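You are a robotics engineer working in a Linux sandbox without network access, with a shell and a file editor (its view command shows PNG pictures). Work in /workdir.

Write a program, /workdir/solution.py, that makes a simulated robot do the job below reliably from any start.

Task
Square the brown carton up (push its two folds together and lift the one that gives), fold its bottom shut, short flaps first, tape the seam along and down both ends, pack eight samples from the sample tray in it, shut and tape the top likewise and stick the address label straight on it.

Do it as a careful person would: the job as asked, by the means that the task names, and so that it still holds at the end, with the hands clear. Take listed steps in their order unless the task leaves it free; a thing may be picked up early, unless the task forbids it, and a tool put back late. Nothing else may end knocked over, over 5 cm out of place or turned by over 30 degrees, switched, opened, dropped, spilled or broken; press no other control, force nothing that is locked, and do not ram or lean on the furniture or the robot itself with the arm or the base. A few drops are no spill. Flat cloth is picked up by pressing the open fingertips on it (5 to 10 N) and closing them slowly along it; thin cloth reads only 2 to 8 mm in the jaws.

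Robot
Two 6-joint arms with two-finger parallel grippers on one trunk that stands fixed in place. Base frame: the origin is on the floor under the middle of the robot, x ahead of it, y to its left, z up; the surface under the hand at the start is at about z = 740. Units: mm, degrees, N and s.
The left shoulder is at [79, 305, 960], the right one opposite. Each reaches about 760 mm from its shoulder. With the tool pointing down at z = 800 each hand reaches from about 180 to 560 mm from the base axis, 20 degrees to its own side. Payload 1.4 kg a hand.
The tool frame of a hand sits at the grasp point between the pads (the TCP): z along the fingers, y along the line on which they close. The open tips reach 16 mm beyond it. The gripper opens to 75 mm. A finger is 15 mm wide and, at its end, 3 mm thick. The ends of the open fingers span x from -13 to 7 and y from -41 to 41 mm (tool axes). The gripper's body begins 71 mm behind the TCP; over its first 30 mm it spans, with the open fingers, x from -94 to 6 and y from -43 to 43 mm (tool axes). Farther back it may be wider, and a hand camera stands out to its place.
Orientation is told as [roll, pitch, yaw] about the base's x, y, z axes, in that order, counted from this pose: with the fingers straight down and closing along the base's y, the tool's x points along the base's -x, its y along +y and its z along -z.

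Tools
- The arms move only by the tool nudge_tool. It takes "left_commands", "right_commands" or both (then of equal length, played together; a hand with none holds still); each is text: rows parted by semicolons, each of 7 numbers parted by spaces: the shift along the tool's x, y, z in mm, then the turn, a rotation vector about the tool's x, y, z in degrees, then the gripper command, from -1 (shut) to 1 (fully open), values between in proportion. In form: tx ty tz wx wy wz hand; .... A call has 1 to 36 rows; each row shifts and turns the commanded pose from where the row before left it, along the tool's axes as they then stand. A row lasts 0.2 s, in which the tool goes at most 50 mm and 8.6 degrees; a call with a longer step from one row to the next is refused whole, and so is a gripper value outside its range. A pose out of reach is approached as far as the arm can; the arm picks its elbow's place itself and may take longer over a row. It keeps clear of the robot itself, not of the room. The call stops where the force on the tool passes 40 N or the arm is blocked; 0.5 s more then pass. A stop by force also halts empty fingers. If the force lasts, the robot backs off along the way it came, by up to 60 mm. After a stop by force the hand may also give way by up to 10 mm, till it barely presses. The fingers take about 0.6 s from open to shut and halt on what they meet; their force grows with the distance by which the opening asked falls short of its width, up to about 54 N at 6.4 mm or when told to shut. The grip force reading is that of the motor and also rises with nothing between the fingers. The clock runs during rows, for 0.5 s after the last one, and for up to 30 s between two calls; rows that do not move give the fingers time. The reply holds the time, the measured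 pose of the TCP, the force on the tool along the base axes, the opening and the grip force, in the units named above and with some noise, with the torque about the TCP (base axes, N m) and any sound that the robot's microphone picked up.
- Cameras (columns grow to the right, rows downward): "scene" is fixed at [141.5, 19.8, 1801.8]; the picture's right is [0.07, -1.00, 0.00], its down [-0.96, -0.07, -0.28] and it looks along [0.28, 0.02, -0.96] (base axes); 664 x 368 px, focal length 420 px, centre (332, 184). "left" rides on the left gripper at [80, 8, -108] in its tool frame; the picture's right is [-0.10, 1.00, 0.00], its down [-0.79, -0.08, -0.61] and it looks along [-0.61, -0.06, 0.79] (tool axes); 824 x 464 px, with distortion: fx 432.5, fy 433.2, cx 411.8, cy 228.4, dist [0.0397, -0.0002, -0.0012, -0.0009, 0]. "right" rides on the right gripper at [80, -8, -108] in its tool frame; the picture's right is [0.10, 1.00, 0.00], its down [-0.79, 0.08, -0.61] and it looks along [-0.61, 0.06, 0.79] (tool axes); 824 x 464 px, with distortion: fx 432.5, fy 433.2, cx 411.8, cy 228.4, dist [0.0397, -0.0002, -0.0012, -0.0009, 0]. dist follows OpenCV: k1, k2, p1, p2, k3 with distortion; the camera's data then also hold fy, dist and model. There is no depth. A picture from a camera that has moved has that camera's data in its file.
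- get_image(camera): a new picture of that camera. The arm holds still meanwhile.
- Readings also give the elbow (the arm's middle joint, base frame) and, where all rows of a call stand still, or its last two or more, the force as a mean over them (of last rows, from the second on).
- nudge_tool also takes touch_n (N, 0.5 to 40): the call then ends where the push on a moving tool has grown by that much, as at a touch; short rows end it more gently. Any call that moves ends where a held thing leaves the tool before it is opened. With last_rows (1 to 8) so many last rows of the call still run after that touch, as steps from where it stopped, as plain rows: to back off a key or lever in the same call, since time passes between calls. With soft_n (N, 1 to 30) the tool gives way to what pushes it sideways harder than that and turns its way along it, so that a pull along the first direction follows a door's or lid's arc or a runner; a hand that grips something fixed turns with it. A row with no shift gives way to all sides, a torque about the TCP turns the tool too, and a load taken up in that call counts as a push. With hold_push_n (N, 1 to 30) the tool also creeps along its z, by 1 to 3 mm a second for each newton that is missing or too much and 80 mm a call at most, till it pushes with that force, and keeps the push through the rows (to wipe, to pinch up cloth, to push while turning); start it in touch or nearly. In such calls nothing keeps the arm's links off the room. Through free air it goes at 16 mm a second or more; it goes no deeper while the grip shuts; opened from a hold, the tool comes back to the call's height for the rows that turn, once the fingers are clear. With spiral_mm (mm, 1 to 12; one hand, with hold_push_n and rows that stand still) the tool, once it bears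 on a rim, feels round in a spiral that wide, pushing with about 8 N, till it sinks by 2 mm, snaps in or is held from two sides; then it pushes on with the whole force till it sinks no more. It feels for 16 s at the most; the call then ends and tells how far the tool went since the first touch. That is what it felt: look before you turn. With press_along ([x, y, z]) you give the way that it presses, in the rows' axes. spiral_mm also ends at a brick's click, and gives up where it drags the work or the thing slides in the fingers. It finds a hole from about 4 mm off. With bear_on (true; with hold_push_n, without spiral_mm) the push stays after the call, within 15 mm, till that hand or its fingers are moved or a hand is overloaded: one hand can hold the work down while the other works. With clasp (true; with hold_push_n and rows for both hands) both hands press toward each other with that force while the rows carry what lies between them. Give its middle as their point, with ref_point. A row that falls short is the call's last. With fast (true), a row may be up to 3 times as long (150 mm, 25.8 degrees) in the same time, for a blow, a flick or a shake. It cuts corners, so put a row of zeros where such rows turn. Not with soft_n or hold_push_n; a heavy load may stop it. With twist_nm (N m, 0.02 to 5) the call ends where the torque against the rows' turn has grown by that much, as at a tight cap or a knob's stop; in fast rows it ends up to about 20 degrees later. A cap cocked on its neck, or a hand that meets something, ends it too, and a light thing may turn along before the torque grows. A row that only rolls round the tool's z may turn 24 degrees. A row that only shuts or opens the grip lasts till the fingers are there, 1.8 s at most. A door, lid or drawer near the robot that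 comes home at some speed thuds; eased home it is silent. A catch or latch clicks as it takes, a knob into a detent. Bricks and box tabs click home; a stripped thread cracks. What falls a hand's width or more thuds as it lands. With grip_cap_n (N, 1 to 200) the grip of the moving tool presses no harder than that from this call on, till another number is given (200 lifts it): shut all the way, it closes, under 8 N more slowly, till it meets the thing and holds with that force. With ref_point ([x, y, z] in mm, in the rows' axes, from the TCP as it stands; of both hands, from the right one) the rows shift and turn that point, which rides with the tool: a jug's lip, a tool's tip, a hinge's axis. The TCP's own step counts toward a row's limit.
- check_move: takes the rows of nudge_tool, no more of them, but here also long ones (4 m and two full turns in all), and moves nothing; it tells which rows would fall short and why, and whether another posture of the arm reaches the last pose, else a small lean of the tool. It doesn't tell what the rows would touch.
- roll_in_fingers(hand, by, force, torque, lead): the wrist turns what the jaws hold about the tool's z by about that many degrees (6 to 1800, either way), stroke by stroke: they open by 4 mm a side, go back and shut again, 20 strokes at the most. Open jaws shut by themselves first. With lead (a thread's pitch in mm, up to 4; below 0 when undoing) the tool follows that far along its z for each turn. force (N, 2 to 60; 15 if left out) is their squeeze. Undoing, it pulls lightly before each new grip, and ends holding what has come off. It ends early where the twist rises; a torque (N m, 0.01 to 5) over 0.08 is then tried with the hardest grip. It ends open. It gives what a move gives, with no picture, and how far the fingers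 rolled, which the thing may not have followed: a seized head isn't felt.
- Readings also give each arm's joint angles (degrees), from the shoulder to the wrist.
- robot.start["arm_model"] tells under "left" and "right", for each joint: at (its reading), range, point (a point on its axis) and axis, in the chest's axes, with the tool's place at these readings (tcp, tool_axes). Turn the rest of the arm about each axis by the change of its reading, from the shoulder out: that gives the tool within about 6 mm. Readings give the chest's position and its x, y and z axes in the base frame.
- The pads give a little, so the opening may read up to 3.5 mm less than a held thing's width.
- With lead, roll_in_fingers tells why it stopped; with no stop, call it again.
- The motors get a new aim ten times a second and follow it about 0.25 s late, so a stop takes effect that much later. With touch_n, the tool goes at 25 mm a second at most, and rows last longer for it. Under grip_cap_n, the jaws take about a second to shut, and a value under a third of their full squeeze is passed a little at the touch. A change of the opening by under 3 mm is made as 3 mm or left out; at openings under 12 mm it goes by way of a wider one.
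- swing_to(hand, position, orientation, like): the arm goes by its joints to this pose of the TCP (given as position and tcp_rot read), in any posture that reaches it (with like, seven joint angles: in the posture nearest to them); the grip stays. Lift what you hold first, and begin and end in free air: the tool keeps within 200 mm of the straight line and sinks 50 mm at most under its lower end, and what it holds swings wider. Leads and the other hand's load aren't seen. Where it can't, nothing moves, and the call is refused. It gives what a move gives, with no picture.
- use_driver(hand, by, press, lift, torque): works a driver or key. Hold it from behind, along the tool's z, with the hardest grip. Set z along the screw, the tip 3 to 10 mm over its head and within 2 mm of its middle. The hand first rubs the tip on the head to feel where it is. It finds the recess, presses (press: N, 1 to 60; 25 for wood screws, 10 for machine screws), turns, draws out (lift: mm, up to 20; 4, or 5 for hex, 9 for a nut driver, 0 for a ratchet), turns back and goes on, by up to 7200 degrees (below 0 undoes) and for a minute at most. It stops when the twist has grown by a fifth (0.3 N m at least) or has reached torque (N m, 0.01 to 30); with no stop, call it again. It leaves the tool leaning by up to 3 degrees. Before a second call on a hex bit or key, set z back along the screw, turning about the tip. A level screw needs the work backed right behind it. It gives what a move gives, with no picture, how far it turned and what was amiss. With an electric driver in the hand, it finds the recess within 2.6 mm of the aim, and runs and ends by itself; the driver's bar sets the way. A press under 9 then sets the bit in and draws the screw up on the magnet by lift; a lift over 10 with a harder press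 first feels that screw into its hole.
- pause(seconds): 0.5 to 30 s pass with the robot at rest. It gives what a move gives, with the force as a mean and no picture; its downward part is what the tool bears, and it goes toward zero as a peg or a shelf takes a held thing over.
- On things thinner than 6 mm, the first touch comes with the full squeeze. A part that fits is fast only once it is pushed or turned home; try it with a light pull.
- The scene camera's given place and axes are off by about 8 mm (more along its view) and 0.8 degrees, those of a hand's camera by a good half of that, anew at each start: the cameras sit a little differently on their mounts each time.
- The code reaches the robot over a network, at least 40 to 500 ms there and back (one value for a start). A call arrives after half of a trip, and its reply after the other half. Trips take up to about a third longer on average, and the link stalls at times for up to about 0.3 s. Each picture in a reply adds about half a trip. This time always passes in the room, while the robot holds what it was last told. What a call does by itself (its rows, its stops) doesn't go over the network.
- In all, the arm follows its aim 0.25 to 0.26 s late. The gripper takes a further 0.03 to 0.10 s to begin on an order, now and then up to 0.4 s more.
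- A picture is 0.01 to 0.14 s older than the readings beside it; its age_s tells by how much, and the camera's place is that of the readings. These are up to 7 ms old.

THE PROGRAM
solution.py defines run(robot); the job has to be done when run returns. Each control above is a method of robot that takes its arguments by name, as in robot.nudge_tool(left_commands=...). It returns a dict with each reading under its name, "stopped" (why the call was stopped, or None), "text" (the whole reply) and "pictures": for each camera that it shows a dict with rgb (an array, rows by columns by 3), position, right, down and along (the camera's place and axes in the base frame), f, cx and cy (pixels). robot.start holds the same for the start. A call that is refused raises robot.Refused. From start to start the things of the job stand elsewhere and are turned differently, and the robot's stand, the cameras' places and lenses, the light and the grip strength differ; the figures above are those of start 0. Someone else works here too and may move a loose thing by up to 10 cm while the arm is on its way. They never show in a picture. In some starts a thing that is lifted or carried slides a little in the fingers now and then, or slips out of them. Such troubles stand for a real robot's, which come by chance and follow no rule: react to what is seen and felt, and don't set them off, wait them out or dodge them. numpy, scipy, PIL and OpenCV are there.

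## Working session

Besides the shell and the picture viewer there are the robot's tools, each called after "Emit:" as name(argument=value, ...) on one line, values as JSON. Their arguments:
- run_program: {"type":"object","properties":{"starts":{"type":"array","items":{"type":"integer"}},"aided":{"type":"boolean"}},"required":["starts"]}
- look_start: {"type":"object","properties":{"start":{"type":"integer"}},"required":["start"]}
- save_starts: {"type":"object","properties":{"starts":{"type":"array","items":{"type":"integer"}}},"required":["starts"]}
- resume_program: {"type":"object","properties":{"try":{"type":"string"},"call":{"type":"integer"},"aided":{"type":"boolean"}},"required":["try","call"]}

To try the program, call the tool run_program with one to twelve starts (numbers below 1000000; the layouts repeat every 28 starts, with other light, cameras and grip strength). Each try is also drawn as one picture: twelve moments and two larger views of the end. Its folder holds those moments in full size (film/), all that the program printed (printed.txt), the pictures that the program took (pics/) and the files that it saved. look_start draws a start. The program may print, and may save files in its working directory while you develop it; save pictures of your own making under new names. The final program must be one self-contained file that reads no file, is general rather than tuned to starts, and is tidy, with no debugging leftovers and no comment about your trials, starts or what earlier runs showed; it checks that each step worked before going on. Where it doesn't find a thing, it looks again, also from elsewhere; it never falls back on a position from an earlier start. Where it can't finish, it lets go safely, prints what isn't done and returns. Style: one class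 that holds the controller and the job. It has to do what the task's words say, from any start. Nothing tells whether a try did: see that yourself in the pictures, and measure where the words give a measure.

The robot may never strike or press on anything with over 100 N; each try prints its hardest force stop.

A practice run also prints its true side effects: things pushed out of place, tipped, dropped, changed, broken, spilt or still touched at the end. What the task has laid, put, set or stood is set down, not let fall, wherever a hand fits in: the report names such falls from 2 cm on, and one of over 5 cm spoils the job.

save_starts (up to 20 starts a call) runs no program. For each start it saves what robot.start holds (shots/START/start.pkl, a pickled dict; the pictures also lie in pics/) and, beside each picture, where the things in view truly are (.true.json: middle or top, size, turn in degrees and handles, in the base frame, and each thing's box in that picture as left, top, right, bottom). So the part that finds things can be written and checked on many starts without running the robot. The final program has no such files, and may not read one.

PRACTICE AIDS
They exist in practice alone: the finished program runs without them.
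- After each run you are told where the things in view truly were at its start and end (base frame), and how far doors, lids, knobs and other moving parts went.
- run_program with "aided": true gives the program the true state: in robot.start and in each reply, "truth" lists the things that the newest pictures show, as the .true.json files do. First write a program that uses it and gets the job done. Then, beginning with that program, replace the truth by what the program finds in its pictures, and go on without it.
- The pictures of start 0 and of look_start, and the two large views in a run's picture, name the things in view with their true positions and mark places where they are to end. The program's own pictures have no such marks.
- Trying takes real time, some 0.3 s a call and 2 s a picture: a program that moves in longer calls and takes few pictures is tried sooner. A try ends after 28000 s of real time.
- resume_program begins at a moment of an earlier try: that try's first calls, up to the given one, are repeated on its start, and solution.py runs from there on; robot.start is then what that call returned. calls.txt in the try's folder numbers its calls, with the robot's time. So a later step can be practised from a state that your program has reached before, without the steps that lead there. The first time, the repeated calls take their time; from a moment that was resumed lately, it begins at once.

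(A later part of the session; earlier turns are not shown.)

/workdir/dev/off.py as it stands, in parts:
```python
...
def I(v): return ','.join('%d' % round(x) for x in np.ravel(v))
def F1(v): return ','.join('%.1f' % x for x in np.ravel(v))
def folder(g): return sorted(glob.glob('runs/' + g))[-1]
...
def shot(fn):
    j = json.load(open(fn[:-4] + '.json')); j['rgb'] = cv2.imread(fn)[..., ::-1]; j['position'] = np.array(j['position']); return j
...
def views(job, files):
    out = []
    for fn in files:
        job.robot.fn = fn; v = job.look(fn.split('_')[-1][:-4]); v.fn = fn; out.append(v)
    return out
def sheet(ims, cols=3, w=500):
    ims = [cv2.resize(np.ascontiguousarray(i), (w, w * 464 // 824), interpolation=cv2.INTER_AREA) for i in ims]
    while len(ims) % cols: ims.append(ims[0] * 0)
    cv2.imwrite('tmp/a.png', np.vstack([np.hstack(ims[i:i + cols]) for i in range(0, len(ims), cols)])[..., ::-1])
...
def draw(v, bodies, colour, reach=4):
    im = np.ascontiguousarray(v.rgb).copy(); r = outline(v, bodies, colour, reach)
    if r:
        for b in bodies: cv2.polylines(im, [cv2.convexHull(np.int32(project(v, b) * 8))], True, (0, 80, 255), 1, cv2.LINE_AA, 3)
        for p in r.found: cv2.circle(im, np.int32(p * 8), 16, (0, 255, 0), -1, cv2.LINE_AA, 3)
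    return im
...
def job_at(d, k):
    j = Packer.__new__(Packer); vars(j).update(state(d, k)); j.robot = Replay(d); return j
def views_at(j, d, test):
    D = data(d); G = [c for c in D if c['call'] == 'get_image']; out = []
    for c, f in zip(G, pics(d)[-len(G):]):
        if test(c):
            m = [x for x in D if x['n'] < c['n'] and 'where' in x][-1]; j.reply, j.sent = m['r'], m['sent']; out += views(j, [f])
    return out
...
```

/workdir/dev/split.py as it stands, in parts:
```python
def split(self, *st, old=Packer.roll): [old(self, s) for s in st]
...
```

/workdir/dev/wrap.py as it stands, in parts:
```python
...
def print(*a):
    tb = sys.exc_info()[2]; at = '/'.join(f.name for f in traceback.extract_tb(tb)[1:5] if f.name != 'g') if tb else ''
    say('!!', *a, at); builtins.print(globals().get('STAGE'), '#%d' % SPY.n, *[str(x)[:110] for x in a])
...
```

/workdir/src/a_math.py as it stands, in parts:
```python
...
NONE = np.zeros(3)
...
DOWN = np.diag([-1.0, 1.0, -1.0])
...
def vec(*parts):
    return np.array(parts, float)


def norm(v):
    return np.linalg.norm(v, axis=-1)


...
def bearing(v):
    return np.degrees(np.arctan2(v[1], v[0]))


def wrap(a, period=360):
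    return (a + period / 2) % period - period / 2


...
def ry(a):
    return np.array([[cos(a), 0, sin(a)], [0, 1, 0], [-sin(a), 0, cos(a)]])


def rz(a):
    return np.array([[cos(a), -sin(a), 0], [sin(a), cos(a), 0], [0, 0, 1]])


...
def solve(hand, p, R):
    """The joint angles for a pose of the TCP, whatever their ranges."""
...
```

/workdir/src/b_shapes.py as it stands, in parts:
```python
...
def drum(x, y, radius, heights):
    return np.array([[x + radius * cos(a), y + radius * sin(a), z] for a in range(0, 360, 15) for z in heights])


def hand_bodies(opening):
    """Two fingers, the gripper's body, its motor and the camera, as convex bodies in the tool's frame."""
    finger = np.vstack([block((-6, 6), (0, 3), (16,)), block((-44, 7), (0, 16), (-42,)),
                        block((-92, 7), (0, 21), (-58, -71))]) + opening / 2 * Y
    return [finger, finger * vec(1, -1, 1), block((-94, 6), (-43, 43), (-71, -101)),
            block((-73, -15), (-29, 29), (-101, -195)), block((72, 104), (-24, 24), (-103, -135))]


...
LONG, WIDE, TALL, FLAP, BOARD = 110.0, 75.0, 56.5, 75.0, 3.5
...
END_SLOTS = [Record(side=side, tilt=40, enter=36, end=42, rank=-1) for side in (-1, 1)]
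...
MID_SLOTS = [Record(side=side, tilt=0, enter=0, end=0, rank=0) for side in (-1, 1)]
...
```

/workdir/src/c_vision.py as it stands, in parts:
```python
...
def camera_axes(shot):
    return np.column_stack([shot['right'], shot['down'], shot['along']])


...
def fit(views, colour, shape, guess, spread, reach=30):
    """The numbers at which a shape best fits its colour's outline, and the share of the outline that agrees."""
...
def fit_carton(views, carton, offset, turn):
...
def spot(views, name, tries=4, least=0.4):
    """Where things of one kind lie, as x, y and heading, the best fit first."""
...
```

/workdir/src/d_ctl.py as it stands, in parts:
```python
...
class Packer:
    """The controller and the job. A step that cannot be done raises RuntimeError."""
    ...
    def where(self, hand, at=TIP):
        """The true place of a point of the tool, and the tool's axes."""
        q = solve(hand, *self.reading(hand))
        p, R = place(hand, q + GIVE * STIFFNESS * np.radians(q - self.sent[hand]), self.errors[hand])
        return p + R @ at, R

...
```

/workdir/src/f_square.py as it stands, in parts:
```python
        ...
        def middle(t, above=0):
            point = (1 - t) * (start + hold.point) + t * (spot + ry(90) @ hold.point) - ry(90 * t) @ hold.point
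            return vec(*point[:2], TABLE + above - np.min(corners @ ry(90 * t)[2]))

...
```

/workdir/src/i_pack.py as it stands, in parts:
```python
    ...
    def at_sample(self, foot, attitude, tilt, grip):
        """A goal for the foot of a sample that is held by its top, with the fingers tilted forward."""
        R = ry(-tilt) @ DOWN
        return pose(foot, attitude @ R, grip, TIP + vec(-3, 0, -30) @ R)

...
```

```bash
cd /workdir && for s in 794409 244170; do sed -n '/== 10/,$p' runs/094_start$s/log.txt | grep -v -E "carton|^   jars|around" | sed 's/[a-z]t:[01] *//g' | cut -c1-150; done
```

```text
== 10 pack #335 t859
#337 take fit 583,474,0 0.5,0.5,0.3 1.00
  #343 travel lag -1,0,-2 w 43.7 67,-21,971/6 
  #346 pack lag -2,0,1 w 43.7 66,-33,775/6 
  #349 pack lag 1,0,3 w 43.7 77,-32,772/5 
  #352 jaws lag -1,0,0 w 53.7 77,-32,770 
  #355 pack lag 0,1,-3 w 53.7 77,-32,770 
== 11 pack #359 t903
#361 take fit 591,390,0 -0.8,1.2,0.0 1.00
  #367 travel lag -2,0,-3 w 43.9 64,16,972/9 
  #370 pack lag 0,2,3 w 43.9 77,-32,770 65,29,779/9 
  #373 pack lag 0,2,3 w 43.9 77,-32,770 74,30,772/8 
  #376 jaws lag 0,2,2 w 52.9 76,-31,770 74,31,770 
  #379 pack lag -2,1,-3 w 52.9 76,-31,770 74,31,770 
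== 12 pack #383 t945
#385 take fit 436,375,0 0.8,0.3,-0.2 1.00
  #391 travel lag 0,1,0 w 43.9 76,-31,770 74,31,770 21,-3,973 21,-3,973 
  #394 pack lag -1,1,2 w 43.9 76,-31,770 74,31,770 22,-3,776/8 
  #397 pack lag -1,1,2 w 43.9 76,-31,770 74,31,770 39,-2,770/3 
  #400 jaws lag -1,0,2 w 52.9 76,-31,770 74,31,770 40,-2,770 
  #403 pack lag 0,0,0 w 52.9 76,-31,770 74,31,770 40,-2,770 
== 13 face_left_arm #407 t986
== 14 face_left_arm #417 t1013
== 15 pack #427 t1040
#429 take fit 506,466,0 -0.4,0.6,-0.2 1.00
  #435 travel lag -1,1,3 w 44.0 -76,32,770 -74,-30,770 67,-23,977/7 
  #438 pack lag 0,0,2 w 44.0 -76,32,770 68,-33,777/7 
  #441 pack lag 0,0,3 w 44.0 -76,32,770 -40,3,770 77,-33,772/6 
  #444 jaws lag -1,0,2 w 53.0 -76,33,770 -40,4,770 78,-30,770 
  #447 pack lag 0,1,-2 w 53.0 -76,33,770 -74,-30,770 78,-30,770 -40,4,770 
== 16 pack #451 t1083
#453 take fit 514,382,0 -0.6,0.5,-0.0 1.00
  #459 travel lag 1,-1,3 w 43.9 -76,33,770 -74,-30,770 66,15,978/7 66,16,978/7 
  #462 pack lag 1,2,2 w 43.9 -76,33,770 -74,-30,770 -40,4,770 78,-30,770 65,31,778/7 66,30,778/7 
  #465 pack lag 0,2,3 w 43.9 -74,-30,770 -40,4,770 78,-30,770 74,31,772/6 
  #468 jaws lag 0,2,2 w 52.9 -74,-30,770 -40,4,770 78,-30,770 74,32,770 
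  #471 pack lag 1,1,-2 w 52.9 -76,32,770 -74,-30,770 -40,4,770 78,-30,770 74,32,770 
== 17 pack #475 t1122
#477 take fit 428,459,0 0.1,1.0,0.3 1.00
  #483 travel lag 0,2,2 w 43.7 -76,32,770 -74,-30,770 78,-30,770 74,32,770 24,-2,976 
  #486 pack lag 1,1,3 w 43.7 -76,32,770 -74,-30,770 -40,4,770 78,-30,770 74,32,770 25,0,778/8 
  #489 pack lag -2,1,4 w 43.7 -76,32,770 -74,-30,770 -40,4,770 78,-30,770 74,32,770 40,-1,773/3 
  #492 jaws lag -2,1,2 w 52.7 -76,32,770 -74,-30,770 -40,4,770 78,-30,770 76,34,770 42,-1,770 
  #495 pack lag 2,1,1 w 52.7 -76,32,770 -74,-30,770 78,-30,770 76,34,770 -40,4,770 42,-1,770 
== 18 pack #499 t1164
#501 take fit 358,368,0 0.1,0.1,-0.7 1.00
  #507 travel lag -1,2,1 w 43.2 -76,32,770 -74,-30,770 78,-30,770 76,34,770 42,-1,770 -4,-22,974/12 
  #510 pack lag 1,1,3 w 43.2 -76,32,770 -74,-30,770 -40,4,770 78,-30,770 76,34,770 42,-1,770 0,-33,777/6 
  #513 pack lag -1,1,5 w 43.2 -76,32,770 -74,-30,770 -40,4,770 78,-30,770 76,34,770 42,-1,770 -2,-32,773/6 
  #516 jaws lag -2,2,3 w 53.2 -76,32,770 -74,-31,770 -40,3,770 77,-31,770 76,35,770 45,2,770 -4,-34,767 
  #519 pack lag 2,1,-1 w 53.2 -77,33,770 -75,-30,770 76,-30,770 76,36,770 45,3,770 -5,-34,767 -41,4,770 
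== 19 pack #523 t1205
#525 take fit 350,451,0 0.5,-0.1,0.7 1.00
  #531 travel lag 4,0,3 w 43.2 -77,33,770 76,-30,770 76,36,770 45,3,770 -5,-34,767 -4,16,976/13 
  #534 pack lag 2,2,3 w 43.2 -77,33,770 -75,-30,770 -41,4,770 76,-30,770 76,36,770 45,3,770 -5,-34,767 -1,30,778/6 -1,30,779/6 
  #537 pack lag 2,1,4 w 43.2 -77,33,770 -75,-30,770 -41,4,770 76,-30,770 76,36,770 45,3,770 -5,-34,767 -1,30,773/6 
  #540 jaws lag 2,1,3 w 53.2 -77,33,770 -75,-30,770 -41,4,770 76,-30,770 76,36,770 45,3,770 -5,-34,767 -1,33,767 
  #543 pack lag 1,2,1 w 53.2 -77,33,770 -75,-30,770 76,-30,770 76,36,770 45,3,770 -5,-34,767 -1,33,767 -41,4,770 
== 20 count_samples #547 t1247
   count ['1.00', '0.96', '0.94', '0.90', '0.84', '0.85', '0.84', '0.81', '0.57']
== done #551 t1257
!! done 
== 10 pack #227 t596
#229 take fit 546,384,0 -0.5,-0.1,0.2 1.00
  #235 travel lag 0,2,-1 w 43.7 66,-21,972/7 
  #238 pack lag 0,1,4 w 43.7 66,-32,777/7 
  #241 pack lag 1,1,4 w 43.7 75,-31,772/6 
  #244 jaws lag 0,1,3 w 53.6 75,-31,770 
  #247 pack lag 1,2,-1 w 53.6 75,-31,770 
== 11 pack #251 t627
#253 take fit 521,304,0 0.0,0.0,0.0 0.00
!! Mishap: the sample is not where it was pack/take_sample/take/expect
#280 take fit 531,368,0 1.4,-2.3,-0.0 1.00
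  #286 travel lag -1,-1,2 w 43.7  
  #289 pack lag -1,0,3 w 43.7 75,-31,770 66,29,778/7 
  #292 pack lag 1,-1,4 w 43.7 75,-31,770 76,29,772/6 
  #295 jaws lag 1,-1,2 w 52.9 75,-31,770 77,32,770 
  #298 pack lag 1,-2,-2 w 52.9 77,32,770 75,-31,770 
== 12 pack #306 t694
#308 take fit 372,351,0 -0.0,-0.9,-0.4 1.00
  #314 travel lag 1,-1,2 w 43.7 75,-31,770 77,32,770 23,-2,976 
  #317 pack lag -1,-1,3 w 43.7 75,-31,770 77,32,770 24,-3,778/8 
  #320 pack lag -1,-2,2 w 43.7 75,-31,770 77,32,770 41,-2,771/3 
  #323 jaws lag -1,-1,2 w 53.6 75,-31,770 77,32,770 42,-2,770 
  #326 pack lag 0,-1,2 w 53.6 75,-31,770 77,32,770 42,-2,770 
== 13 face_left_arm #330 t726
== 14 face_left_arm #340 t750
== 15 pack #350 t772
#352 take fit 471,408,0 -1.0,-1.3,-0.1 1.00
  #358 travel lag 0,-1,0 w 43.7 -76,32,770 -43,1,770 70,-25,972/7 ft:2 
  #361 pack lag -1,-2,3 w 43.7 -76,32,770 -43,1,770 69,-34,776/7 ft:2
  #364 pack lag 1,-1,5 w 43.7 -76,32,770 -43,1,770 80,-34,772/6 ft:2
  #367 jaws lag 0,-1,3 w 53.6 -77,33,770 -43,3,770 80,-31,770 
  #370 pack lag -1,-1,-3 w 53.6 -77,33,770 -43,3,770 80,-31,770 
== 16 pack #374 t804
#376 take fit 446,327,0 -1.0,-0.1,-0.0 1.00
  #382 travel lag -1,-1,1 w 43.9 -77,33,770 -43,3,770 69,18,975/8 
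  #385 pack lag 0,0,3 w 43.9 -43,3,770 80,-31,770 68,29,779/8 
  #388 pack lag 1,1,2 w 43.9 -43,3,770 80,-31,770 78,29,772/7 
  #391 jaws lag 0,0,1 w 52.9 -43,3,770 80,-31,770 79,31,770 
  #394 pack lag 0,1,-1 w 52.9 -77,33,770 -43,3,770 79,31,770 80,-31,770 
== 17 pack #398 t835
#400 take fit 397,431,0 0.9,-1.2,0.4 1.00
  #406 travel lag -1,0,0 w 43.9 -77,33,770 -43,3,770 80,-31,770 79,31,770 24,-3,974 
  #409 pack lag -1,0,2 w 43.9 -77,33,770 -43,3,770 80,-31,770 79,31,770 26,-3,777/8 
  #412 pack lag 0,1,3 w 43.9 -77,33,770 -43,3,770 80,-31,770 79,31,770 44,-3,771/3 lt:-0
  #415 jaws lag -1,0,1 w 52.9 -77,33,770 -43,3,770 80,-31,770 79,31,770 45,-2,770 lt:-0
  #418 pack lag 0,0,1 w 52.9 -77,33,770 -43,3,770 80,-31,770 79,31,770 45,-2,770 lt:-0 
== 18 pack #422 t867
#424 take fit 298,374,0 0.4,-1.1,-0.8 1.00
  #430 travel lag 1,-1,2 w 43.7 -77,33,770 -43,3,770 80,-31,770 79,31,770 45,-2,770 -3,-23,976/13 lt:-0
  #433 pack lag 1,-2,3 w 43.7 -77,33,770 -77,-31,770 -43,3,770 80,-31,770 79,31,770 45,-2,770 1,-34,778/6 
  #436 pack lag 1,-2,3 w 43.7 -77,33,770 -77,-31,770 -43,3,770 80,-31,770 79,31,770 45,-2,770 0,-34,772/6 
  #439 jaws lag 0,-1,2 w 53.6 -79,33,770 -78,-31,770 -45,3,770 78,-28,770 77,33,770 43,0,770 -1,-34,767 
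  #442 pack lag -1,-2,-2 w 53.6 -78,31,770 -45,3,770 78,-28,770 77,33,770 44,-1,770 -1,-34,767 -78,-31,770 lt:-0
== 19 pack #446 t900
#448 take fit 323,454,0 0.8,-0.7,0.9 1.00
  #454 travel lag 0,-3,0 w 43.5 -78,31,770 -45,3,770 78,-28,770 77,33,770 44,-1,770 -1,-34,767 -4,14,975/14 lt:-0
  #457 pack lag 0,-2,3 w 43.5 -78,31,770 -78,-31,770 -45,3,770 78,-28,770 77,33,770 44,-1,770 -1,-34,767 0,27,779/7 
  #460 pack lag 1,-2,3 w 43.5 -78,31,770 -78,-31,770 -45,3,770 78,-28,770 77,33,770 44,-1,770 -1,-34,767 0,27,772/7 
  #463 jaws lag -2,-2,1 w 53.4 -78,31,770 -78,-31,770 -45,3,770 80,-28,770 77,33,770 43,-1,770 -1,-34,767 0,30,767 
  #466 pack lag 1,-1,-2 w 53.4 -78,31,770 -45,3,770 80,-28,770 77,33,770 44,-1,770 -1,-34,767 0,30,767 -78,-31,770 lt:-0
== 20 count_samples #470 t932
   count ['1.00', '1.00', '0.81', '0.78', '0.79', '0.71', '0.71', '0.68']
== done #474 t940
!! done 
```

```bash
cd /workdir && cat > dev/held.py <<'E'
exec(open('/workdir/dev/off.py').read())
d=folder(sys.argv[1]); j=job_at(d,10)
ns=[int(l.split()[0][1:]) for l in open(d+'/log.txt') if ' travel lag' in l]
V=views_at(j,d,lambda c:c['n'] in ns)
sheet([v.rgb*(0.5+0.5*v.free[...,None]) for v in V][:6],3,560)
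E
python3 dev/held.py '094_start794409'; grep -A3 -E "take fit|Mishap" runs/089_start80/log.txt | grep -v carton | cut -c1-120 | sed -n 1,22p
```

```text
#155 take fit 374,-320,0 -1.1,-0.5,0.0 0.94
#164 roll 125,-8,68,-6,-1 rips 3 lag -12,12,14 F 2,0,-2  T om 71 roller 115,21,6 c 362,29,-163 90
#165 roll 72,12,60,-1,10 rips 4 lag 4,-2,-2 F 3,0,6  T om 59 roller 80,13,11 c 362,29,-163 90
#168 roll -95,12,48,-1,10 rips 8 lag 2,-1,-3 F 0,2,5  T om 47 roller -90,15,12 c 362,28,-163 90
--
!! Mishap: the tape has a gap tape/insist/expect
#211 around {'gun': ['383,-322,0'], 'label': ['383,-468,0'], 'sample': ['429,482,0', '465,251,0', '453,328,0', '346,469,
--
#220 take fit 383,-322,0 -1.3,0.5,0.1 0.94
#229 roll 125,-8,68,-6,-1 rips 2 lag -1,3,1 F 8,0,-3  T om 68 roller 125,9,-7 c 369,15,-161 90
#230 roll 72,12,60,-1,10 rips 3 lag 2,0,-3 F 4,-1,6  T om 60 roller 73,12,10 c 369,15,-161 90
#233 roll -95,12,48,-1,10 rips 9 lag 1,-1,-3 F 2,0,6  T om 48 roller -96,4,10 c 367,22,-161 90
--
#293 take fit 429,482,0 -0.4,-1.2,0.0 1.00
   jars 85,-31,770
== 11 pack #305 t772
#307 take fit 465,251,0 -2.2,0.3,-0.0 1.00
   jars 85,-31,770 75,29,770
== 12 pack #319 t801
#321 take fit 382,237,0 -1.0,0.3,0.0 1.00
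   jars 85,-31,770 77,29,770 44,-1,770
== 13 face_left_arm #333 t831[ WARN:0@0.483] global loadsave.cpp:1063 imwrite_ Unsupported depth image for selected encoder is fallbacked to CV_8U.
```

View /workdir/tmp/a.png

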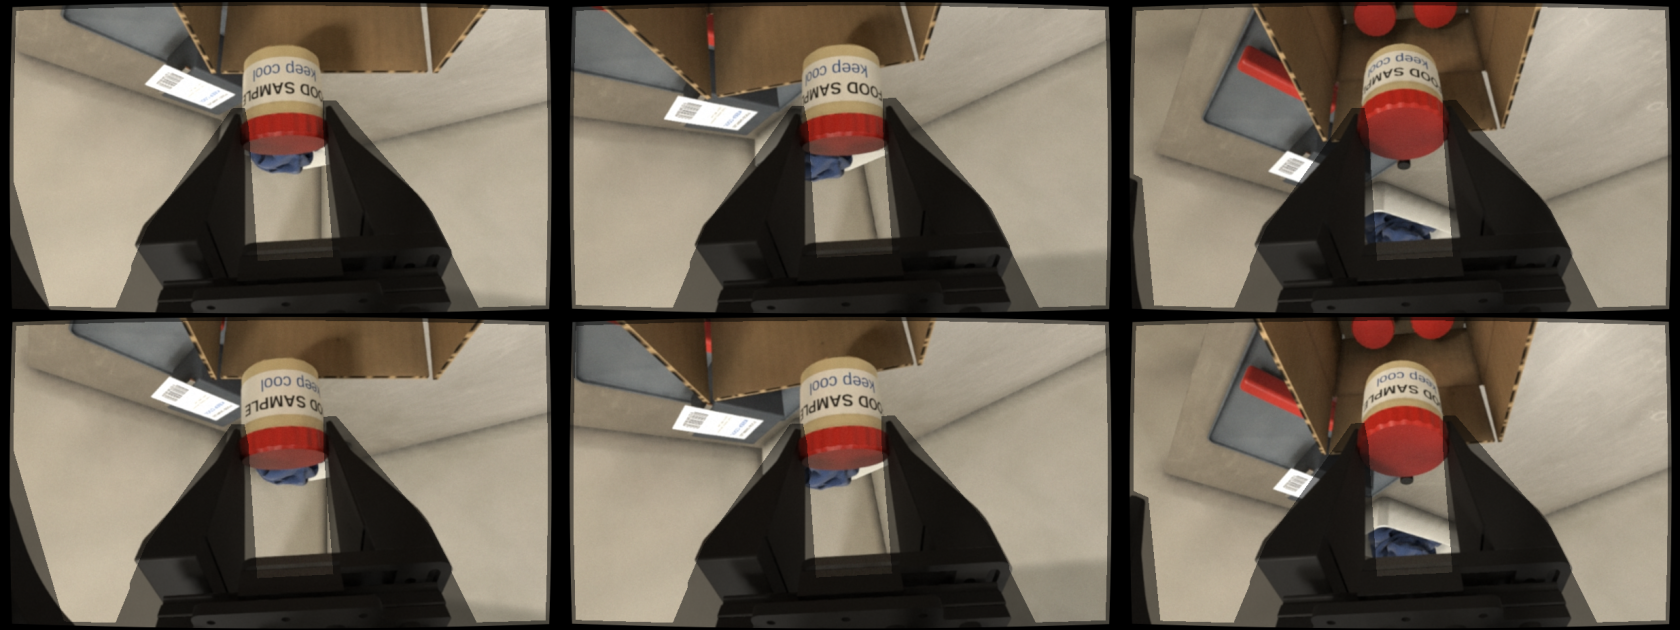

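```bash
cd /workdir && cat > dev/orig.py <<'E'
exec(open('/workdir/dev/off.py').read())
d=folder('094_start794409'); j=job_at(d,16); o='runs/092_start794409/pics/'
def V(*names):
    out=[]
    for n in names:
        if not n.endswith('scene'):
            h=n.split('_')[1]; s=shot(o+n+'.png'); shift,turn=j.mounts[h]; R=camera_axes(s)@turn.T; p=s['position']-R@shift
            M=R@DOWN; j.reply[h+'_position']=p; j.reply[h+'_tcp_rot']=[bearing((M[2, 2], M[2, 1])), -np.degrees(np.arcsin(M[2, 0])), bearing(M[:, 0])]; j.sent[h]=solve(h,p,R)
        out+=views(j,[o+n+'.png'])
    return out
for k in (322,336,350,364,378,392):
    vs=V('%d_left'%k,'%d_right'%(k+1),'%d_scene'%(k+2)); c,a=fit_carton(vs,j.carton,NONE,0); print(k,F1(c.middle),'%.1f'%c.heading,I(c.upper),'%.2f'%a, [I(((vec(*p[:2],0)-c.middle)@rz(wrap(c.heading,180)))[:2]) for p in spot(vs,'sample',12,0.3) if norm(p[:2]-c.middle[:2])<120])
vs=V('396_left','398_left'); print([I(((vec(*p[:2],0)-c.middle)@rz(wrap(c.heading,180)))[:2]) for p in spot(vs,'sample',12,0.3) if norm(p[:2]-c.middle[:2])<120])
for k,p in ((326,(506,466)),(340,(514,382)),(354,(428,459))):
    v=V('%d_left'%k); print(k,fit(v,'red',cap_shape,vec(*p,0),vec(10,10,5)))
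ims=[cv2.imread(o+n+'.png')[::-1,::-1] for n in ('350_left','364_left','396_left')]
sc=[cv2.resize(cv2.imread(o+n+'.png')[100:260,250:450],(824,464),interpolation=cv2.INTER_CUBIC) for n in ('352_scene',)]
cv2.imwrite('tmp/a.png',np.vstack([np.hstack([cv2.resize(i[200:400,280:560],(824,588),interpolation=cv2.INTER_CUBIC) for i in ims[:2]]),np.hstack([ims[2],sc[0]])]))
E
python3 dev/orig.py
```

```text
322 373.5,-2.0,798.2 135.4 1,1,4,2 0.93 []
336 371.1,-5.5,798.2 134.1 0,1,4,2 0.92 ['82,-30']
350 372.0,-7.0,798.2 134.1 -1,1,6,2 0.88 ['80,33', '80,-28']
364 372.6,-9.4,798.2 134.7 0,1,5,-1 0.89 ['80,34']
378 371.3,-10.8,798.2 134.7 0,1,5,-1 0.89 ['80,36', '60,-12', '1,-34']
392 371.0,-10.9,798.2 134.6 0,1,5,-1 0.90 ['81,36', '60,-13', '1,-34', '2,30']
['1,-30', '2,33', '-84,-24', '-84,37', '-46,9', '78,37', '57,-3']
326 (array([505.3, 467.7,  -0.2]), np.float64(1.0))
340 (array([513.2, 383.5,  -0.1]), np.float64(1.0))
354 (array([427.9, 459.4,   0.3]), np.float64(1.0))
```

View /workdir/tmp/a.png

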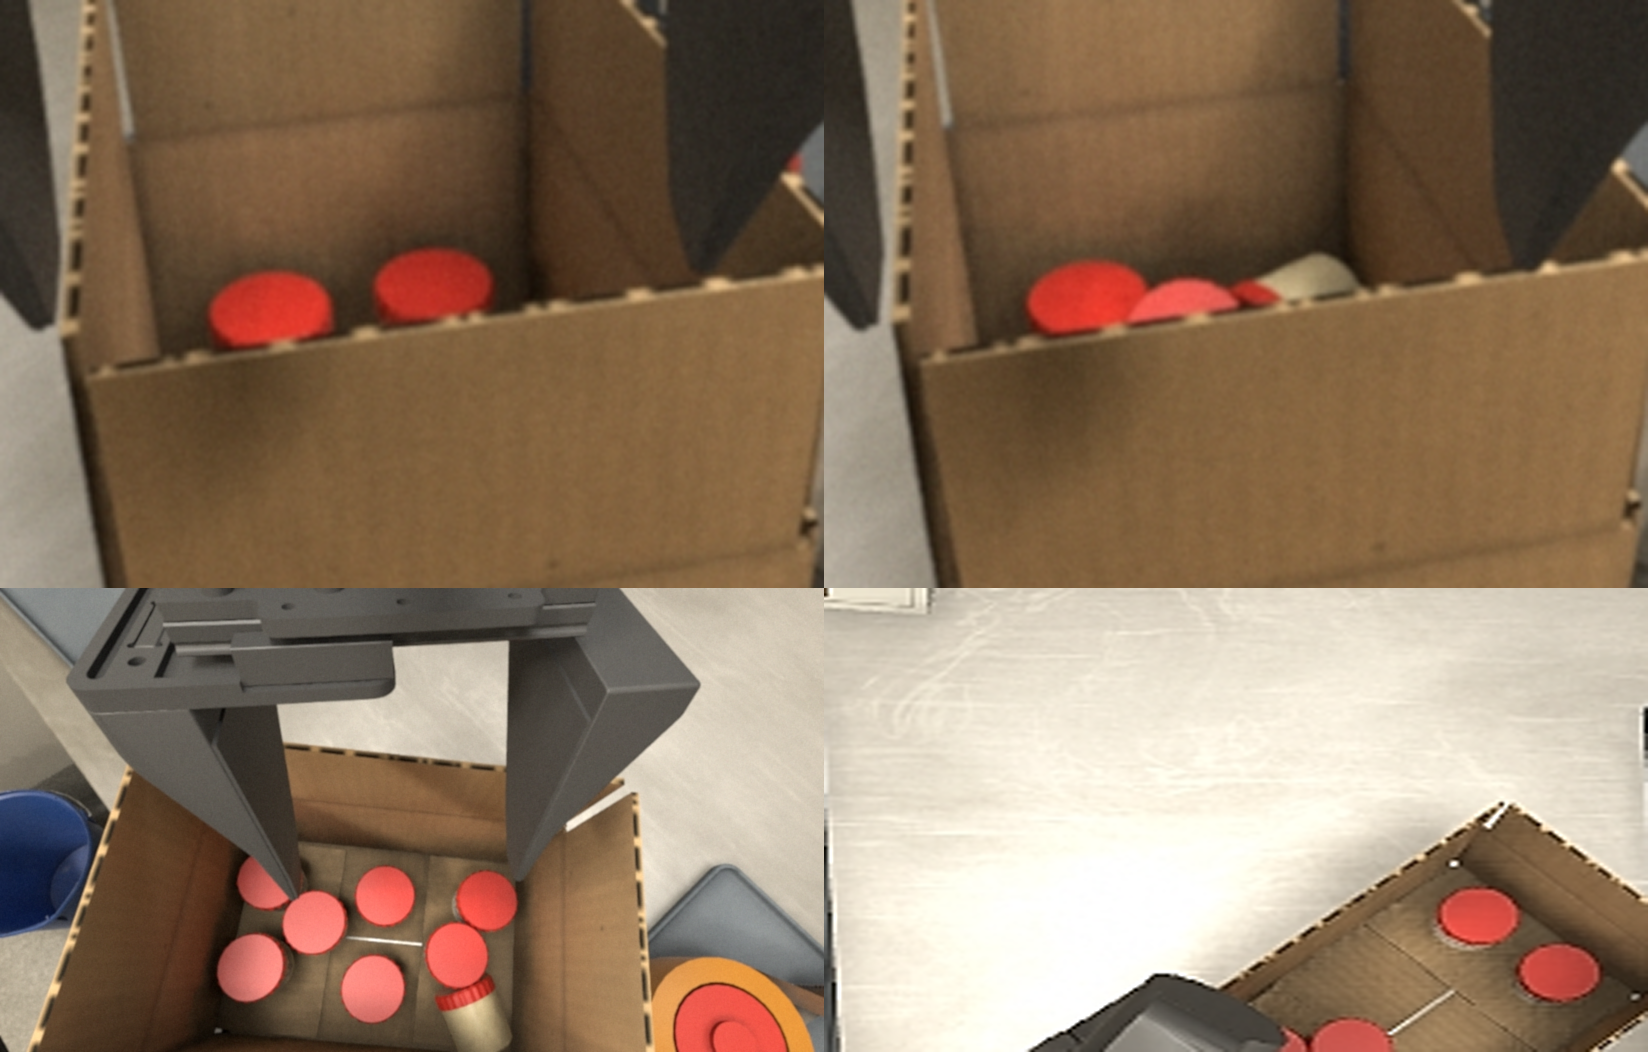

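```bash
cd /workdir && cat > dev/held.py <<'E'
exec(open('/workdir/dev/off.py').read())
ims=[]
for g in sys.argv[1:]:
    d=folder(g); j=job_at(d,10)
    ns=[int(l.split()[0][1:]) for l in open(d+'/log.txt') if ' travel lag' in l]
    for n,tilt in zip(ns,(40,40,19,40,40,19,0,0)):
        v,=views_at(j,d,lambda c:c['n']==n); v.free[:]=True
        home=j.at_sample(NONE,np.eye(3),tilt,0); foot,R=j.where('left',home.at); A=R@home.R.T
        def cap(x,y,z,pitch): return [foot+(vec(x,y,z)+drum(0,0,22.6,(36.5,46))@ry(pitch).T)@A.T]
        o=[]
        for g0 in (vec(0,0,0,0),vec(10,0,0,0),vec(-10,0,0,0),vec(0,0,8,0),vec(12,0,0,-20)):
            r,a=fit([v],'red',cap,g0,vec(10,3,10,15),30); o+=[F1(r)+' %.2f'%a]
        print(tilt,*o,sep=' | '); r,a=fit([v],'red',cap,np.zeros(4),vec(10,3,10,15),30); ims.append(draw(v,cap(*r),'red')[40:270,200:610])
sheet(ims[:8],4,410)
E
python3 dev/held.py '094_start794409' '094_start244170'
```

```text
40 | 1.4,-1.0,-0.9,0.5 0.93 | 5.1,-1.0,-1.8,-0.4 0.93 | -1.2,-0.9,-0.3,1.1 0.93 | 1.0,-1.0,-0.8,0.5 0.93 | 12.8,-0.1,-4.0,-7.0 0.48
40 | -0.8,-0.8,0.7,1.1 0.85 | 6.8,-0.7,-1.1,-0.6 0.80 | -5.0,-0.9,1.7,2.0 0.79 | -1.6,-0.8,0.9,1.2 0.87 | 10.5,-0.3,-2.4,-14.3 0.38
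19 | -1.6,-0.5,-2.3,2.0 0.98 | 0.7,-0.6,-3.4,0.7 0.98 | -3.1,-0.5,-1.6,2.9 0.98 | -2.2,-0.5,-1.9,2.3 0.98 | 4.7,-0.7,-5.2,-1.8 0.85
40 | -0.7,-0.7,-1.4,0.4 0.89 | 6.0,-0.3,-3.1,-1.1 0.82 | -3.3,-0.7,-0.7,0.9 0.88 | -1.3,-0.7,-1.2,0.5 0.89 | 9.8,-0.1,-4.0,-2.0 0.82
40 | -1.8,0.1,-1.0,0.8 0.89 | 6.1,-0.2,-3.0,-1.0 0.76 | -5.5,0.0,-0.1,1.6 0.88 | -3.6,0.0,-0.5,1.0 0.85 | 10.0,-0.1,-3.9,-2.2 0.73
19 | -0.7,-0.4,-1.8,1.7 0.98 | 1.6,-0.4,-2.9,0.4 0.93 | -2.9,-0.4,-0.7,2.9 0.96 | -1.7,-0.4,-1.2,2.1 0.98 | 5.1,-0.5,-4.4,-2.0 0.91
0 | -1.6,-0.9,-3.2,3.7 0.96 | 0.7,-0.9,-4.6,1.5 0.94 | -3.3,-0.9,-2.1,5.4 0.96 | -2.6,-0.9,-2.3,4.6 0.96 | 15.7,-0.8,-4.9,-19.4 0.72
0 | -4.6,-0.5,-1.4,3.7 1.00 | -1.0,-0.4,-3.7,0.3 0.92 | -6.2,-0.5,-0.4,5.2 1.00 | -5.5,-0.5,-0.7,4.4 1.00 | 14.6,-0.3,-3.3,-21.5 0.78
40 | 0.8,-0.6,-1.8,0.7 0.84 | 5.8,-0.4,-2.9,-0.2 0.80 | -2.3,-0.5,-1.2,1.3 0.89 | -0.0,-0.6,-1.6,0.8 0.85 | 10.4,-0.2,-3.7,-1.1 0.75
40 | 2.2,-0.7,-2.0,1.1 0.78 | 5.4,-0.7,-2.7,0.5 0.78 | -4.7,-0.9,-1.1,3.1 0.74 | 0.7,-0.5,4.2,-0.3 0.09 | 11.6,-0.5,-5.6,-10.5 0.38
19 | 1.7,-0.5,-1.5,1.8 1.00 | 4.0,-0.6,-2.5,0.7 0.96 | -0.3,-0.4,-0.5,2.8 0.98 | 1.0,-0.5,-1.1,2.1 0.98 | 8.3,-0.2,-3.1,-9.1 0.63
40 | 1.5,-0.9,-2.0,0.3 0.87 | 6.7,-0.8,-2.9,-0.8 0.82 | -2.4,-0.8,-1.2,1.0 0.83 | -0.1,-1.0,-1.6,0.7 0.85 | 10.1,-0.6,-3.6,-1.5 0.75
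40 | 0.6,-0.5,-0.2,0.8 0.76 | 5.6,-0.5,-1.1,-0.1 0.69 | -4.0,-0.4,-0.4,3.8 0.70 | 0.1,-0.5,-0.0,0.8 0.76 | 11.2,-0.3,-4.0,-16.1 0.31
19 | 1.3,-0.1,-1.6,1.3 1.00 | 3.4,-0.2,-2.6,0.3 0.96 | -0.8,-0.0,-0.6,2.2 1.00 | 0.6,-0.1,-1.2,1.6 1.00 | 4.9,-0.2,-3.2,-0.7 0.94
0 | -0.5,-0.4,-1.5,2.1 0.92 | 1.2,-0.5,-2.4,0.5 0.88 | -2.3,-0.2,-0.6,3.7 0.92 | -1.4,-0.3,-0.9,2.8 0.92 | 12.9,-0.7,-2.0,-15.1 0.70
0 | 1.4,0.1,-0.8,2.2 1.00 | 3.1,-0.0,-1.8,0.7 0.98 | 0.0,0.1,-0.0,3.5 1.00 | 0.7,0.1,-0.3,2.8 1.00 | 7.7,-0.1,-3.3,-4.9 0.96
```

View /workdir/tmp/a.png

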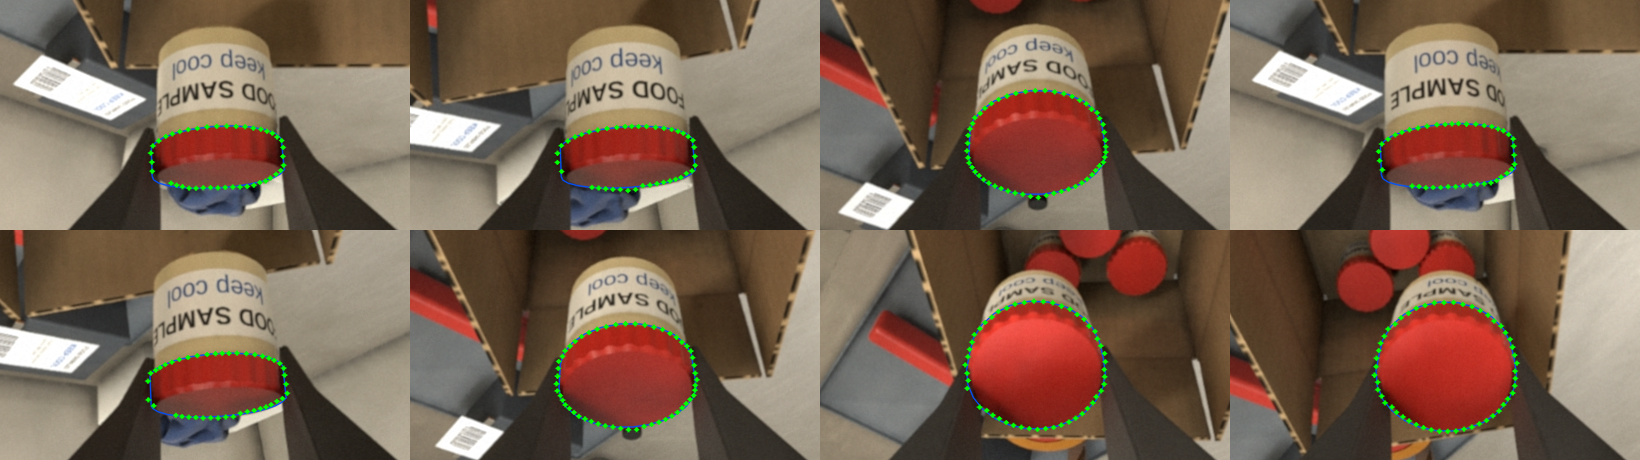

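```bash
cd /workdir && cat > dev/entry.py <<'E'
exec(open('/workdir/dev/off.py').read())
j=Packer.__new__(Packer)
def goal(slot,along,up,tilt):
    return j.at_sample(vec(along,0,up),ry(slot.tilt-tilt),slot.tilt,0)
def ext(g,z):
    "extent along x of the hand below height z, and of the section at z"
    lo,hi=1e9,-1e9
    for b in hand_bodies(44):
        P=g.p+b@g.R.T; pts=[p for p in P if p[2]<=z]
        for a,c in combinations(P,2):
            if (a[2]-z)*(c[2]-z)<0: pts.append(a+(c-a)*(z-a[2])/(c[2]-a[2]))
        if pts: x=np.array(pts)[:,0]; lo,hi=min(lo,x.min()),max(hi,x.max())
    return lo,hi
top=2*TALL-2*BOARD+FLAP; print('flap top',top)
A=lambda t:np.interp(t,(0,11,22,36,42),(-3,21,42,64,75))
for slot in (END_SLOTS[0],END_SLOTS[2],MID_SLOTS[0]):
    print(vars(slot))
    for up in (130,110,100,90,80,70,60,50,40,30,20,9):
        lo,hi=ext(goal(slot,A(slot.enter),up,slot.enter),top); print('  up',up,'near room %.0f far room %.0f'%(lo+110,110-hi))
    lo,hi=ext(goal(slot,A(slot.end),3,slot.end),top); print('  end near room %.0f far room %.0f'%(lo+110,110-hi))
E
python3 dev/entry.py
```

```text
flap top 181.0
{'side': -1, 'tilt': 40, 'enter': 36, 'end': 42, 'rank': -1}
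  up 130 near room 156 far room 32
  up 110 near room 21 far room 27
  up 100 near room 13 far room 25
  up 90 near room 6 far room 22
  up 80 near room 6 far room 20
  up 70 near room 6 far room 18
  up 60 near room 6 far room 15
  up 50 near room 6 far room 13
  up 40 near room 6 far room 11
  up 30 near room 6 far room 10
  up 20 near room 6 far room 10
  up 9 near room 6 far room 10
  end near room 9 far room 14
{'side': 0, 'tilt': 19, 'enter': 11, 'end': 22, 'rank': 2}
  up 130 near room 127 far room 60
  up 110 near room 123 far room 44
  up 100 near room 121 far room 36
  up 90 near room 119 far room 28
  up 80 near room 117 far room 20
  up 70 near room 115 far room 12
  up 60 near room 114 far room 6
  up 50 near room 12 far room 6
  up 40 near room 10 far room 6
  up 30 near room 9 far room 6
  up 20 near room 7 far room 6
  up 9 near room 7 far room 6
  end near room 0 far room 9
{'side': -1, 'tilt': 0, 'enter': 0, 'end': 0, 'rank': 0}
  up 130 near room 104 far room 80
  up 110 near room 103 far room 56
  up 100 near room 103 far room 45
  up 90 near room 103 far room 33
  up 80 near room 103 far room 21
  up 70 near room 103 far room 18
  up 60 near room 103 far room 16
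  up 50 near room 103 far room 16
  up 40 near room 103 far room 16
  up 30 near room 6 far room 16
  up 20 near room 6 far room 16
  up 9 near room 6 far room 16
  end near room 6 far room 16
```

```bash
cd /workdir && sed -n '/== 17/,/== 21/p' runs/091_start78/log.txt | cut -c1-150; for d in runs/091_start* runs/089_start*; do python3 - $d <<'E'
import sys,re
L=open(sys.argv[1]+'/log.txt').read(); s=L[L.index('== 18'):L.index('== 20')]
print(sys.argv[1][5:], re.findall(r'(-?\d+,-?\d+),76[67]',s), re.findall(r'carton (\d+,-?\d+),\d+ hd (\S+)',L[L.index('== 17'):L.index('== 20')]))
E
done
```

```text
== 17 pack #381 t923
#383 take fit 378,315,0 -0.2,-0.7,-0.5 1.00
#395 carton 378,-23,798 hd 134.6 cor 90.0 0,1,5,0 ok 0.93/3 | T ('336,-70,797', 135.0) rt:-0 ft:1 bt:1 lt:-1
   jars -78,33,770 -78,-30,770 -42,2,770 76,-29,770 75,31,770 40,0,770
== 18 pack #395 t954
#397 take fit 282,254,0 -0.4,0.1,1.0 1.00
#409 carton 378,-25,798 hd 134.4 cor 90.0 0,1,5,0 ok 0.89/3 | T ('336,-71,797', 135.0) rt:-0 ft:1 bt:1 lt:-1
   jars -78,34,770 -78,-30,770 -42,2,770 76,-29,770 76,31,770 42,5,771/6 -14,-34,767
== 19 pack #409 t986
#411 take fit 304,335,0 -0.5,-0.6,-0.6 1.00
#423 carton 377,-24,798 hd 134.4 cor 90.0 0,1,5,0 ok 0.93/3 | T ('336,-71,797', 135.0) rt:-0 ft:1 bt:1 lt:-1
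   jars -78,34,770 -78,-30,770 -45,2,770 76,-30,770 76,31,770 43,0,770/3 -14,-34,767 -11,33,767
== 20 count_samples #423 t1017
   count ['1.00', '0.92', '0.88', '0.88', '0.88', '0.87', '0.83', '0.70']
== 21 <lambda> #427 t1025
091_start56 ['-3,-34', '-3,-34', '-2,31'] [('377,-16', '132.9'), ('377,-18', '132.1'), ('377,-18', '132.6')]
091_start59 ['-1,-34', '-1,-34'] [('384,3', '135.4'), ('383,1', '135.3'), ('383,1', '135.3')]
091_start63 ['-1,-32', '-1,-32', '-3,31'] [('376,-15', '133.3'), ('376,-15', '133.1'), ('376,-15', '133.3')]
091_start64 ['-9,-34', '-9,-34', '3,33'] [('381,-56', '130.1'), ('381,-56', '130.0'), ('381,-56', '129.9')]
091_start66 ['-4,-33', '-4,-33', '-6,34'] [('388,-11', '135.2'), ('387,-11', '135.2'), ('387,-11', '135.4')]
091_start69 ['-6,-34', '-6,-34'] [('378,-13', '133.4'), ('378,-13', '133.5'), ('378,-14', '133.1'), ('379,-15', '133.2')]
091_start75 ['0,-35', '0,-35', '0,33'] [('376,1', '135.2'), ('376,-1', '134.7'), ('377,-1', '134.7')]
091_start78 ['-14,-34', '-14,-34', '-11,33'] [('378,-23', '134.6'), ('378,-25', '134.4'), ('377,-24', '134.4')]
091_start79 ['-2,-33', '-2,-33', '-3,34'] [('380,-13', '133.9'), ('380,-13', '133.9'), ('380,-13', '133.9')]
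091_start83 ['-3,-32', '-3,-32', '-3,-32', '-1,32'] [('380,-13', '133.0'), ('380,-14', '132.8'), ('381,-13', '133.8'), ('381,-13', '134.1')]
089_start67 ['-4,-33', '-5,-32', '-3,34'] [('382,-10', '133.6'), ('382,-10', '133.7'), ('383,-10', '133.6')]
089_start68 ['-3,-34', '-3,-34', '-4,31'] [('382,-20', '133.9'), ('383,-22', '134.1'), ('382,-21', '133.7')]
089_start70 ['3,-33', '3,-33', '3,31'] [('376,-21', '132.8'), ('374,-23', '132.5'), ('374,-23', '132.7')]
089_start74 ['0,29'] [('378,-16', '132.4'), ('376,-18', '132.2'), ('376,-18', '132.3')]
089_start76 ['-10,-31', '-9,-31', '-6,35'] [('386,-10', '134.1'), ('386,-9', '134.3'), ('387,-9', '134.5')]
089_start77 ['-1,32'] [('379,-3', '134.2'), ('378,-5', '133.2'), ('379,-6', '133.2')]
089_start80 ['-2,-33', '-2,-33', '-2,34'] [('380,-23', '133.7'), ('379,-22', '133.8'), ('379,-22', '132.8'), ('379,-22', '133.1')]
089_start82 ['3,-33', '3,-33', '1,30'] [('377,-15', '133.3'), ('375,-18', '132.4'), ('375,-18', '132.5')]
```

```bash
cd /workdir && cat dev/ed.py; sed -n 1,40p src/g_shut.py; cat dev/up.py | head -30
```

```text
import glob
def sub(a, b, n=1):
    hit = [f for f in glob.glob('/workdir/src/*.py') + ['/workdir/dev/' + x for x in ('dry.py', 'dry2.py', 'wrap.py', 'hook.py', 'off.py')] if a in open(f).read()]
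    assert hit and (n == 0 or (len(hit) == 1 and open(hit[0]).read().count(a) == n)), (a, hit)
    for f in hit: s = open(f).read(); open(f, 'w').write(s.replace(a, b))
def redef(name, text):
    import re
    for f in glob.glob('/workdir/src/*.py'):
        s = open(f).read(); m = re.search(r'^( *)def %s\(.*\n(?:(?:\1 +.*)?\n)*' % name, s, re.M)
        if m:
            old = m.group(0); open(f, 'w').write(s.replace(old, (text.strip('\n') + old[len(old.rstrip('\n')):]) if text else '')); return
    raise KeyError(name)

    # Folding the flaps

    def on_carton(self, along, across, up):
        """A point counted from the middle of the seam, at the height of the long flaps' creases."""
        return self.carton.middle + rz(self.carton.heading) @ vec(along, across, TALL + up)

    def fold_short_flaps(self, deepest):
        """Bend both short flaps well past level till their creases have set, as they will spring back."""
        def push(hand, angle):
            point = self.on_carton(SIDE[hand] * (LONG - 52 * sin(angle) + 4 * cos(angle)), 0,
                                   52 * cos(angle) + 4 * sin(angle) - BOARD)
            lean = np.interp(angle, (110, 140, 175), (38, 25, 3))
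            return pose(point, rz(self.carton.heading - 90) @ ry(-5) @ inward(hand, lean), 0, vec(-3, 0, 16))
        self.travel(**{hand: shifted(push(hand, -30), back=25) for hand in HANDS})
        self.carton = altered(self.carton, upper=self.carton.upper * (1, 0, 1, 0) + (0, 85, 0, 85))
        self.both(push, np.linspace([-30], [deepest], 20))
        self.wait(25)
        self.both(push, np.linspace([deepest], [30], 14))
        self.find_carton()
        expect(min(self.carton.upper[1::2]) > 55, 'a short flap does not stay folded')

    @contextmanager
    def pinching(self, hold):
        """Hold a long flap in the right hand for a while, then look what has become of the carton."""
        goal = on_flap(self.carton, hold, np.interp(self.carton.upper[1 + hold.side], (10, 40), (54, 37)))
        self.travel(left=self.posture('left', HOME), right=shifted(goal, back=65))
        try:
            self.move(step=12, right=goal)
            expect(1 < self.jaws('right', 0, 30) < 7, 'the fingers missed the flap')
            yield partial(self.lead, hold)
        finally:
            self.let_go('right', 19, 60)
        self.find_carton()

    def lead(self, hold, angle=None, down=-1.5, **changes):
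        """Bend the pinched flap to an angle, or slide the carton by it to another middle and heading."""
        start = self.carton
        end = self.carton = altered(start, upper=start.upper.copy(), **changes)
        if angle is not None:
# up.py: plan standing up for random fallen poses
exec(open('/workdir/dev/off.py').read())
from multiprocessing import Pool
def one(n):
    rng = np.random.default_rng(n); st = n % 28; l = LAY[st]
    J = np.array([x['centre'] if isinstance(x, dict) else x for x in l['samples']], float)[:, :2]; (cx, cy), (w, h), a = cv2.minAreaRect(np.float32(J))
    r = ((cx, cy), (330, 190) if w > h else (190, 330), a); rim = np.linspace(cv2.boxPoints(r), np.roll(cv2.boxPoints(r), 1, 0), 40).reshape(-1, 2)
    j = Packer.__new__(Packer); L = vec(*l['address label']['centre'][:2]); r2 = ((L[0] - 5, L[1] + 73), (340, 290), 0)
    j.trays = {'left': rim, 'right': np.linspace(cv2.boxPoints(r2), np.roll(cv2.boxPoints(r2), 1, 0), 40).reshape(-1, 2)}; j.grip = {'left': 75}; j.load = {'left': None}
    j.carton = Record(middle=vec(375, -15, 798), heading=134, corner=90, on='flaps', upper=np.zeros(4), lower=np.full(4, 90.)); j.carton.middle = j.spot_near(375, -15)
    j.fallen = Record(middle=vec(*J[rng.integers(8)] + rng.uniform(-25, 25, 2), 768), attitude=rz(rng.uniform(0, 360)) @ ry(90 if n % 9 else 180)); out = '%d r%d' % (st, norm(j.fallen.middle[:2] - BASE['left'][:2]))
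    for k in range(4):
        _, s, e = min(j.ways_up(), key=lambda w: w[0]); A = e.R @ s.R.T @ j.fallen.attitude
        out += ' | cap %s: %.1f %.1f ->%.0f' % ('%d' % wrap(bearing(j.fallen.attitude[:, 2]) - outward('left', j.fallen.middle)) if j.fallen.attitude[2, 2] > -.5 else 'dn', j.strain(s), j.strain(e), np.degrees(np.arccos(min(1, A[2, 2]))))
        if A[2, 2] > .8: break
        j.fallen = Record(middle=e.p + e.R @ e.at, attitude=A)
    return out
t = time.time()
with Pool() as p: print('\n'.join(p.map(one, range(56))))
print(time.time() - t, os.cpu_count())
```

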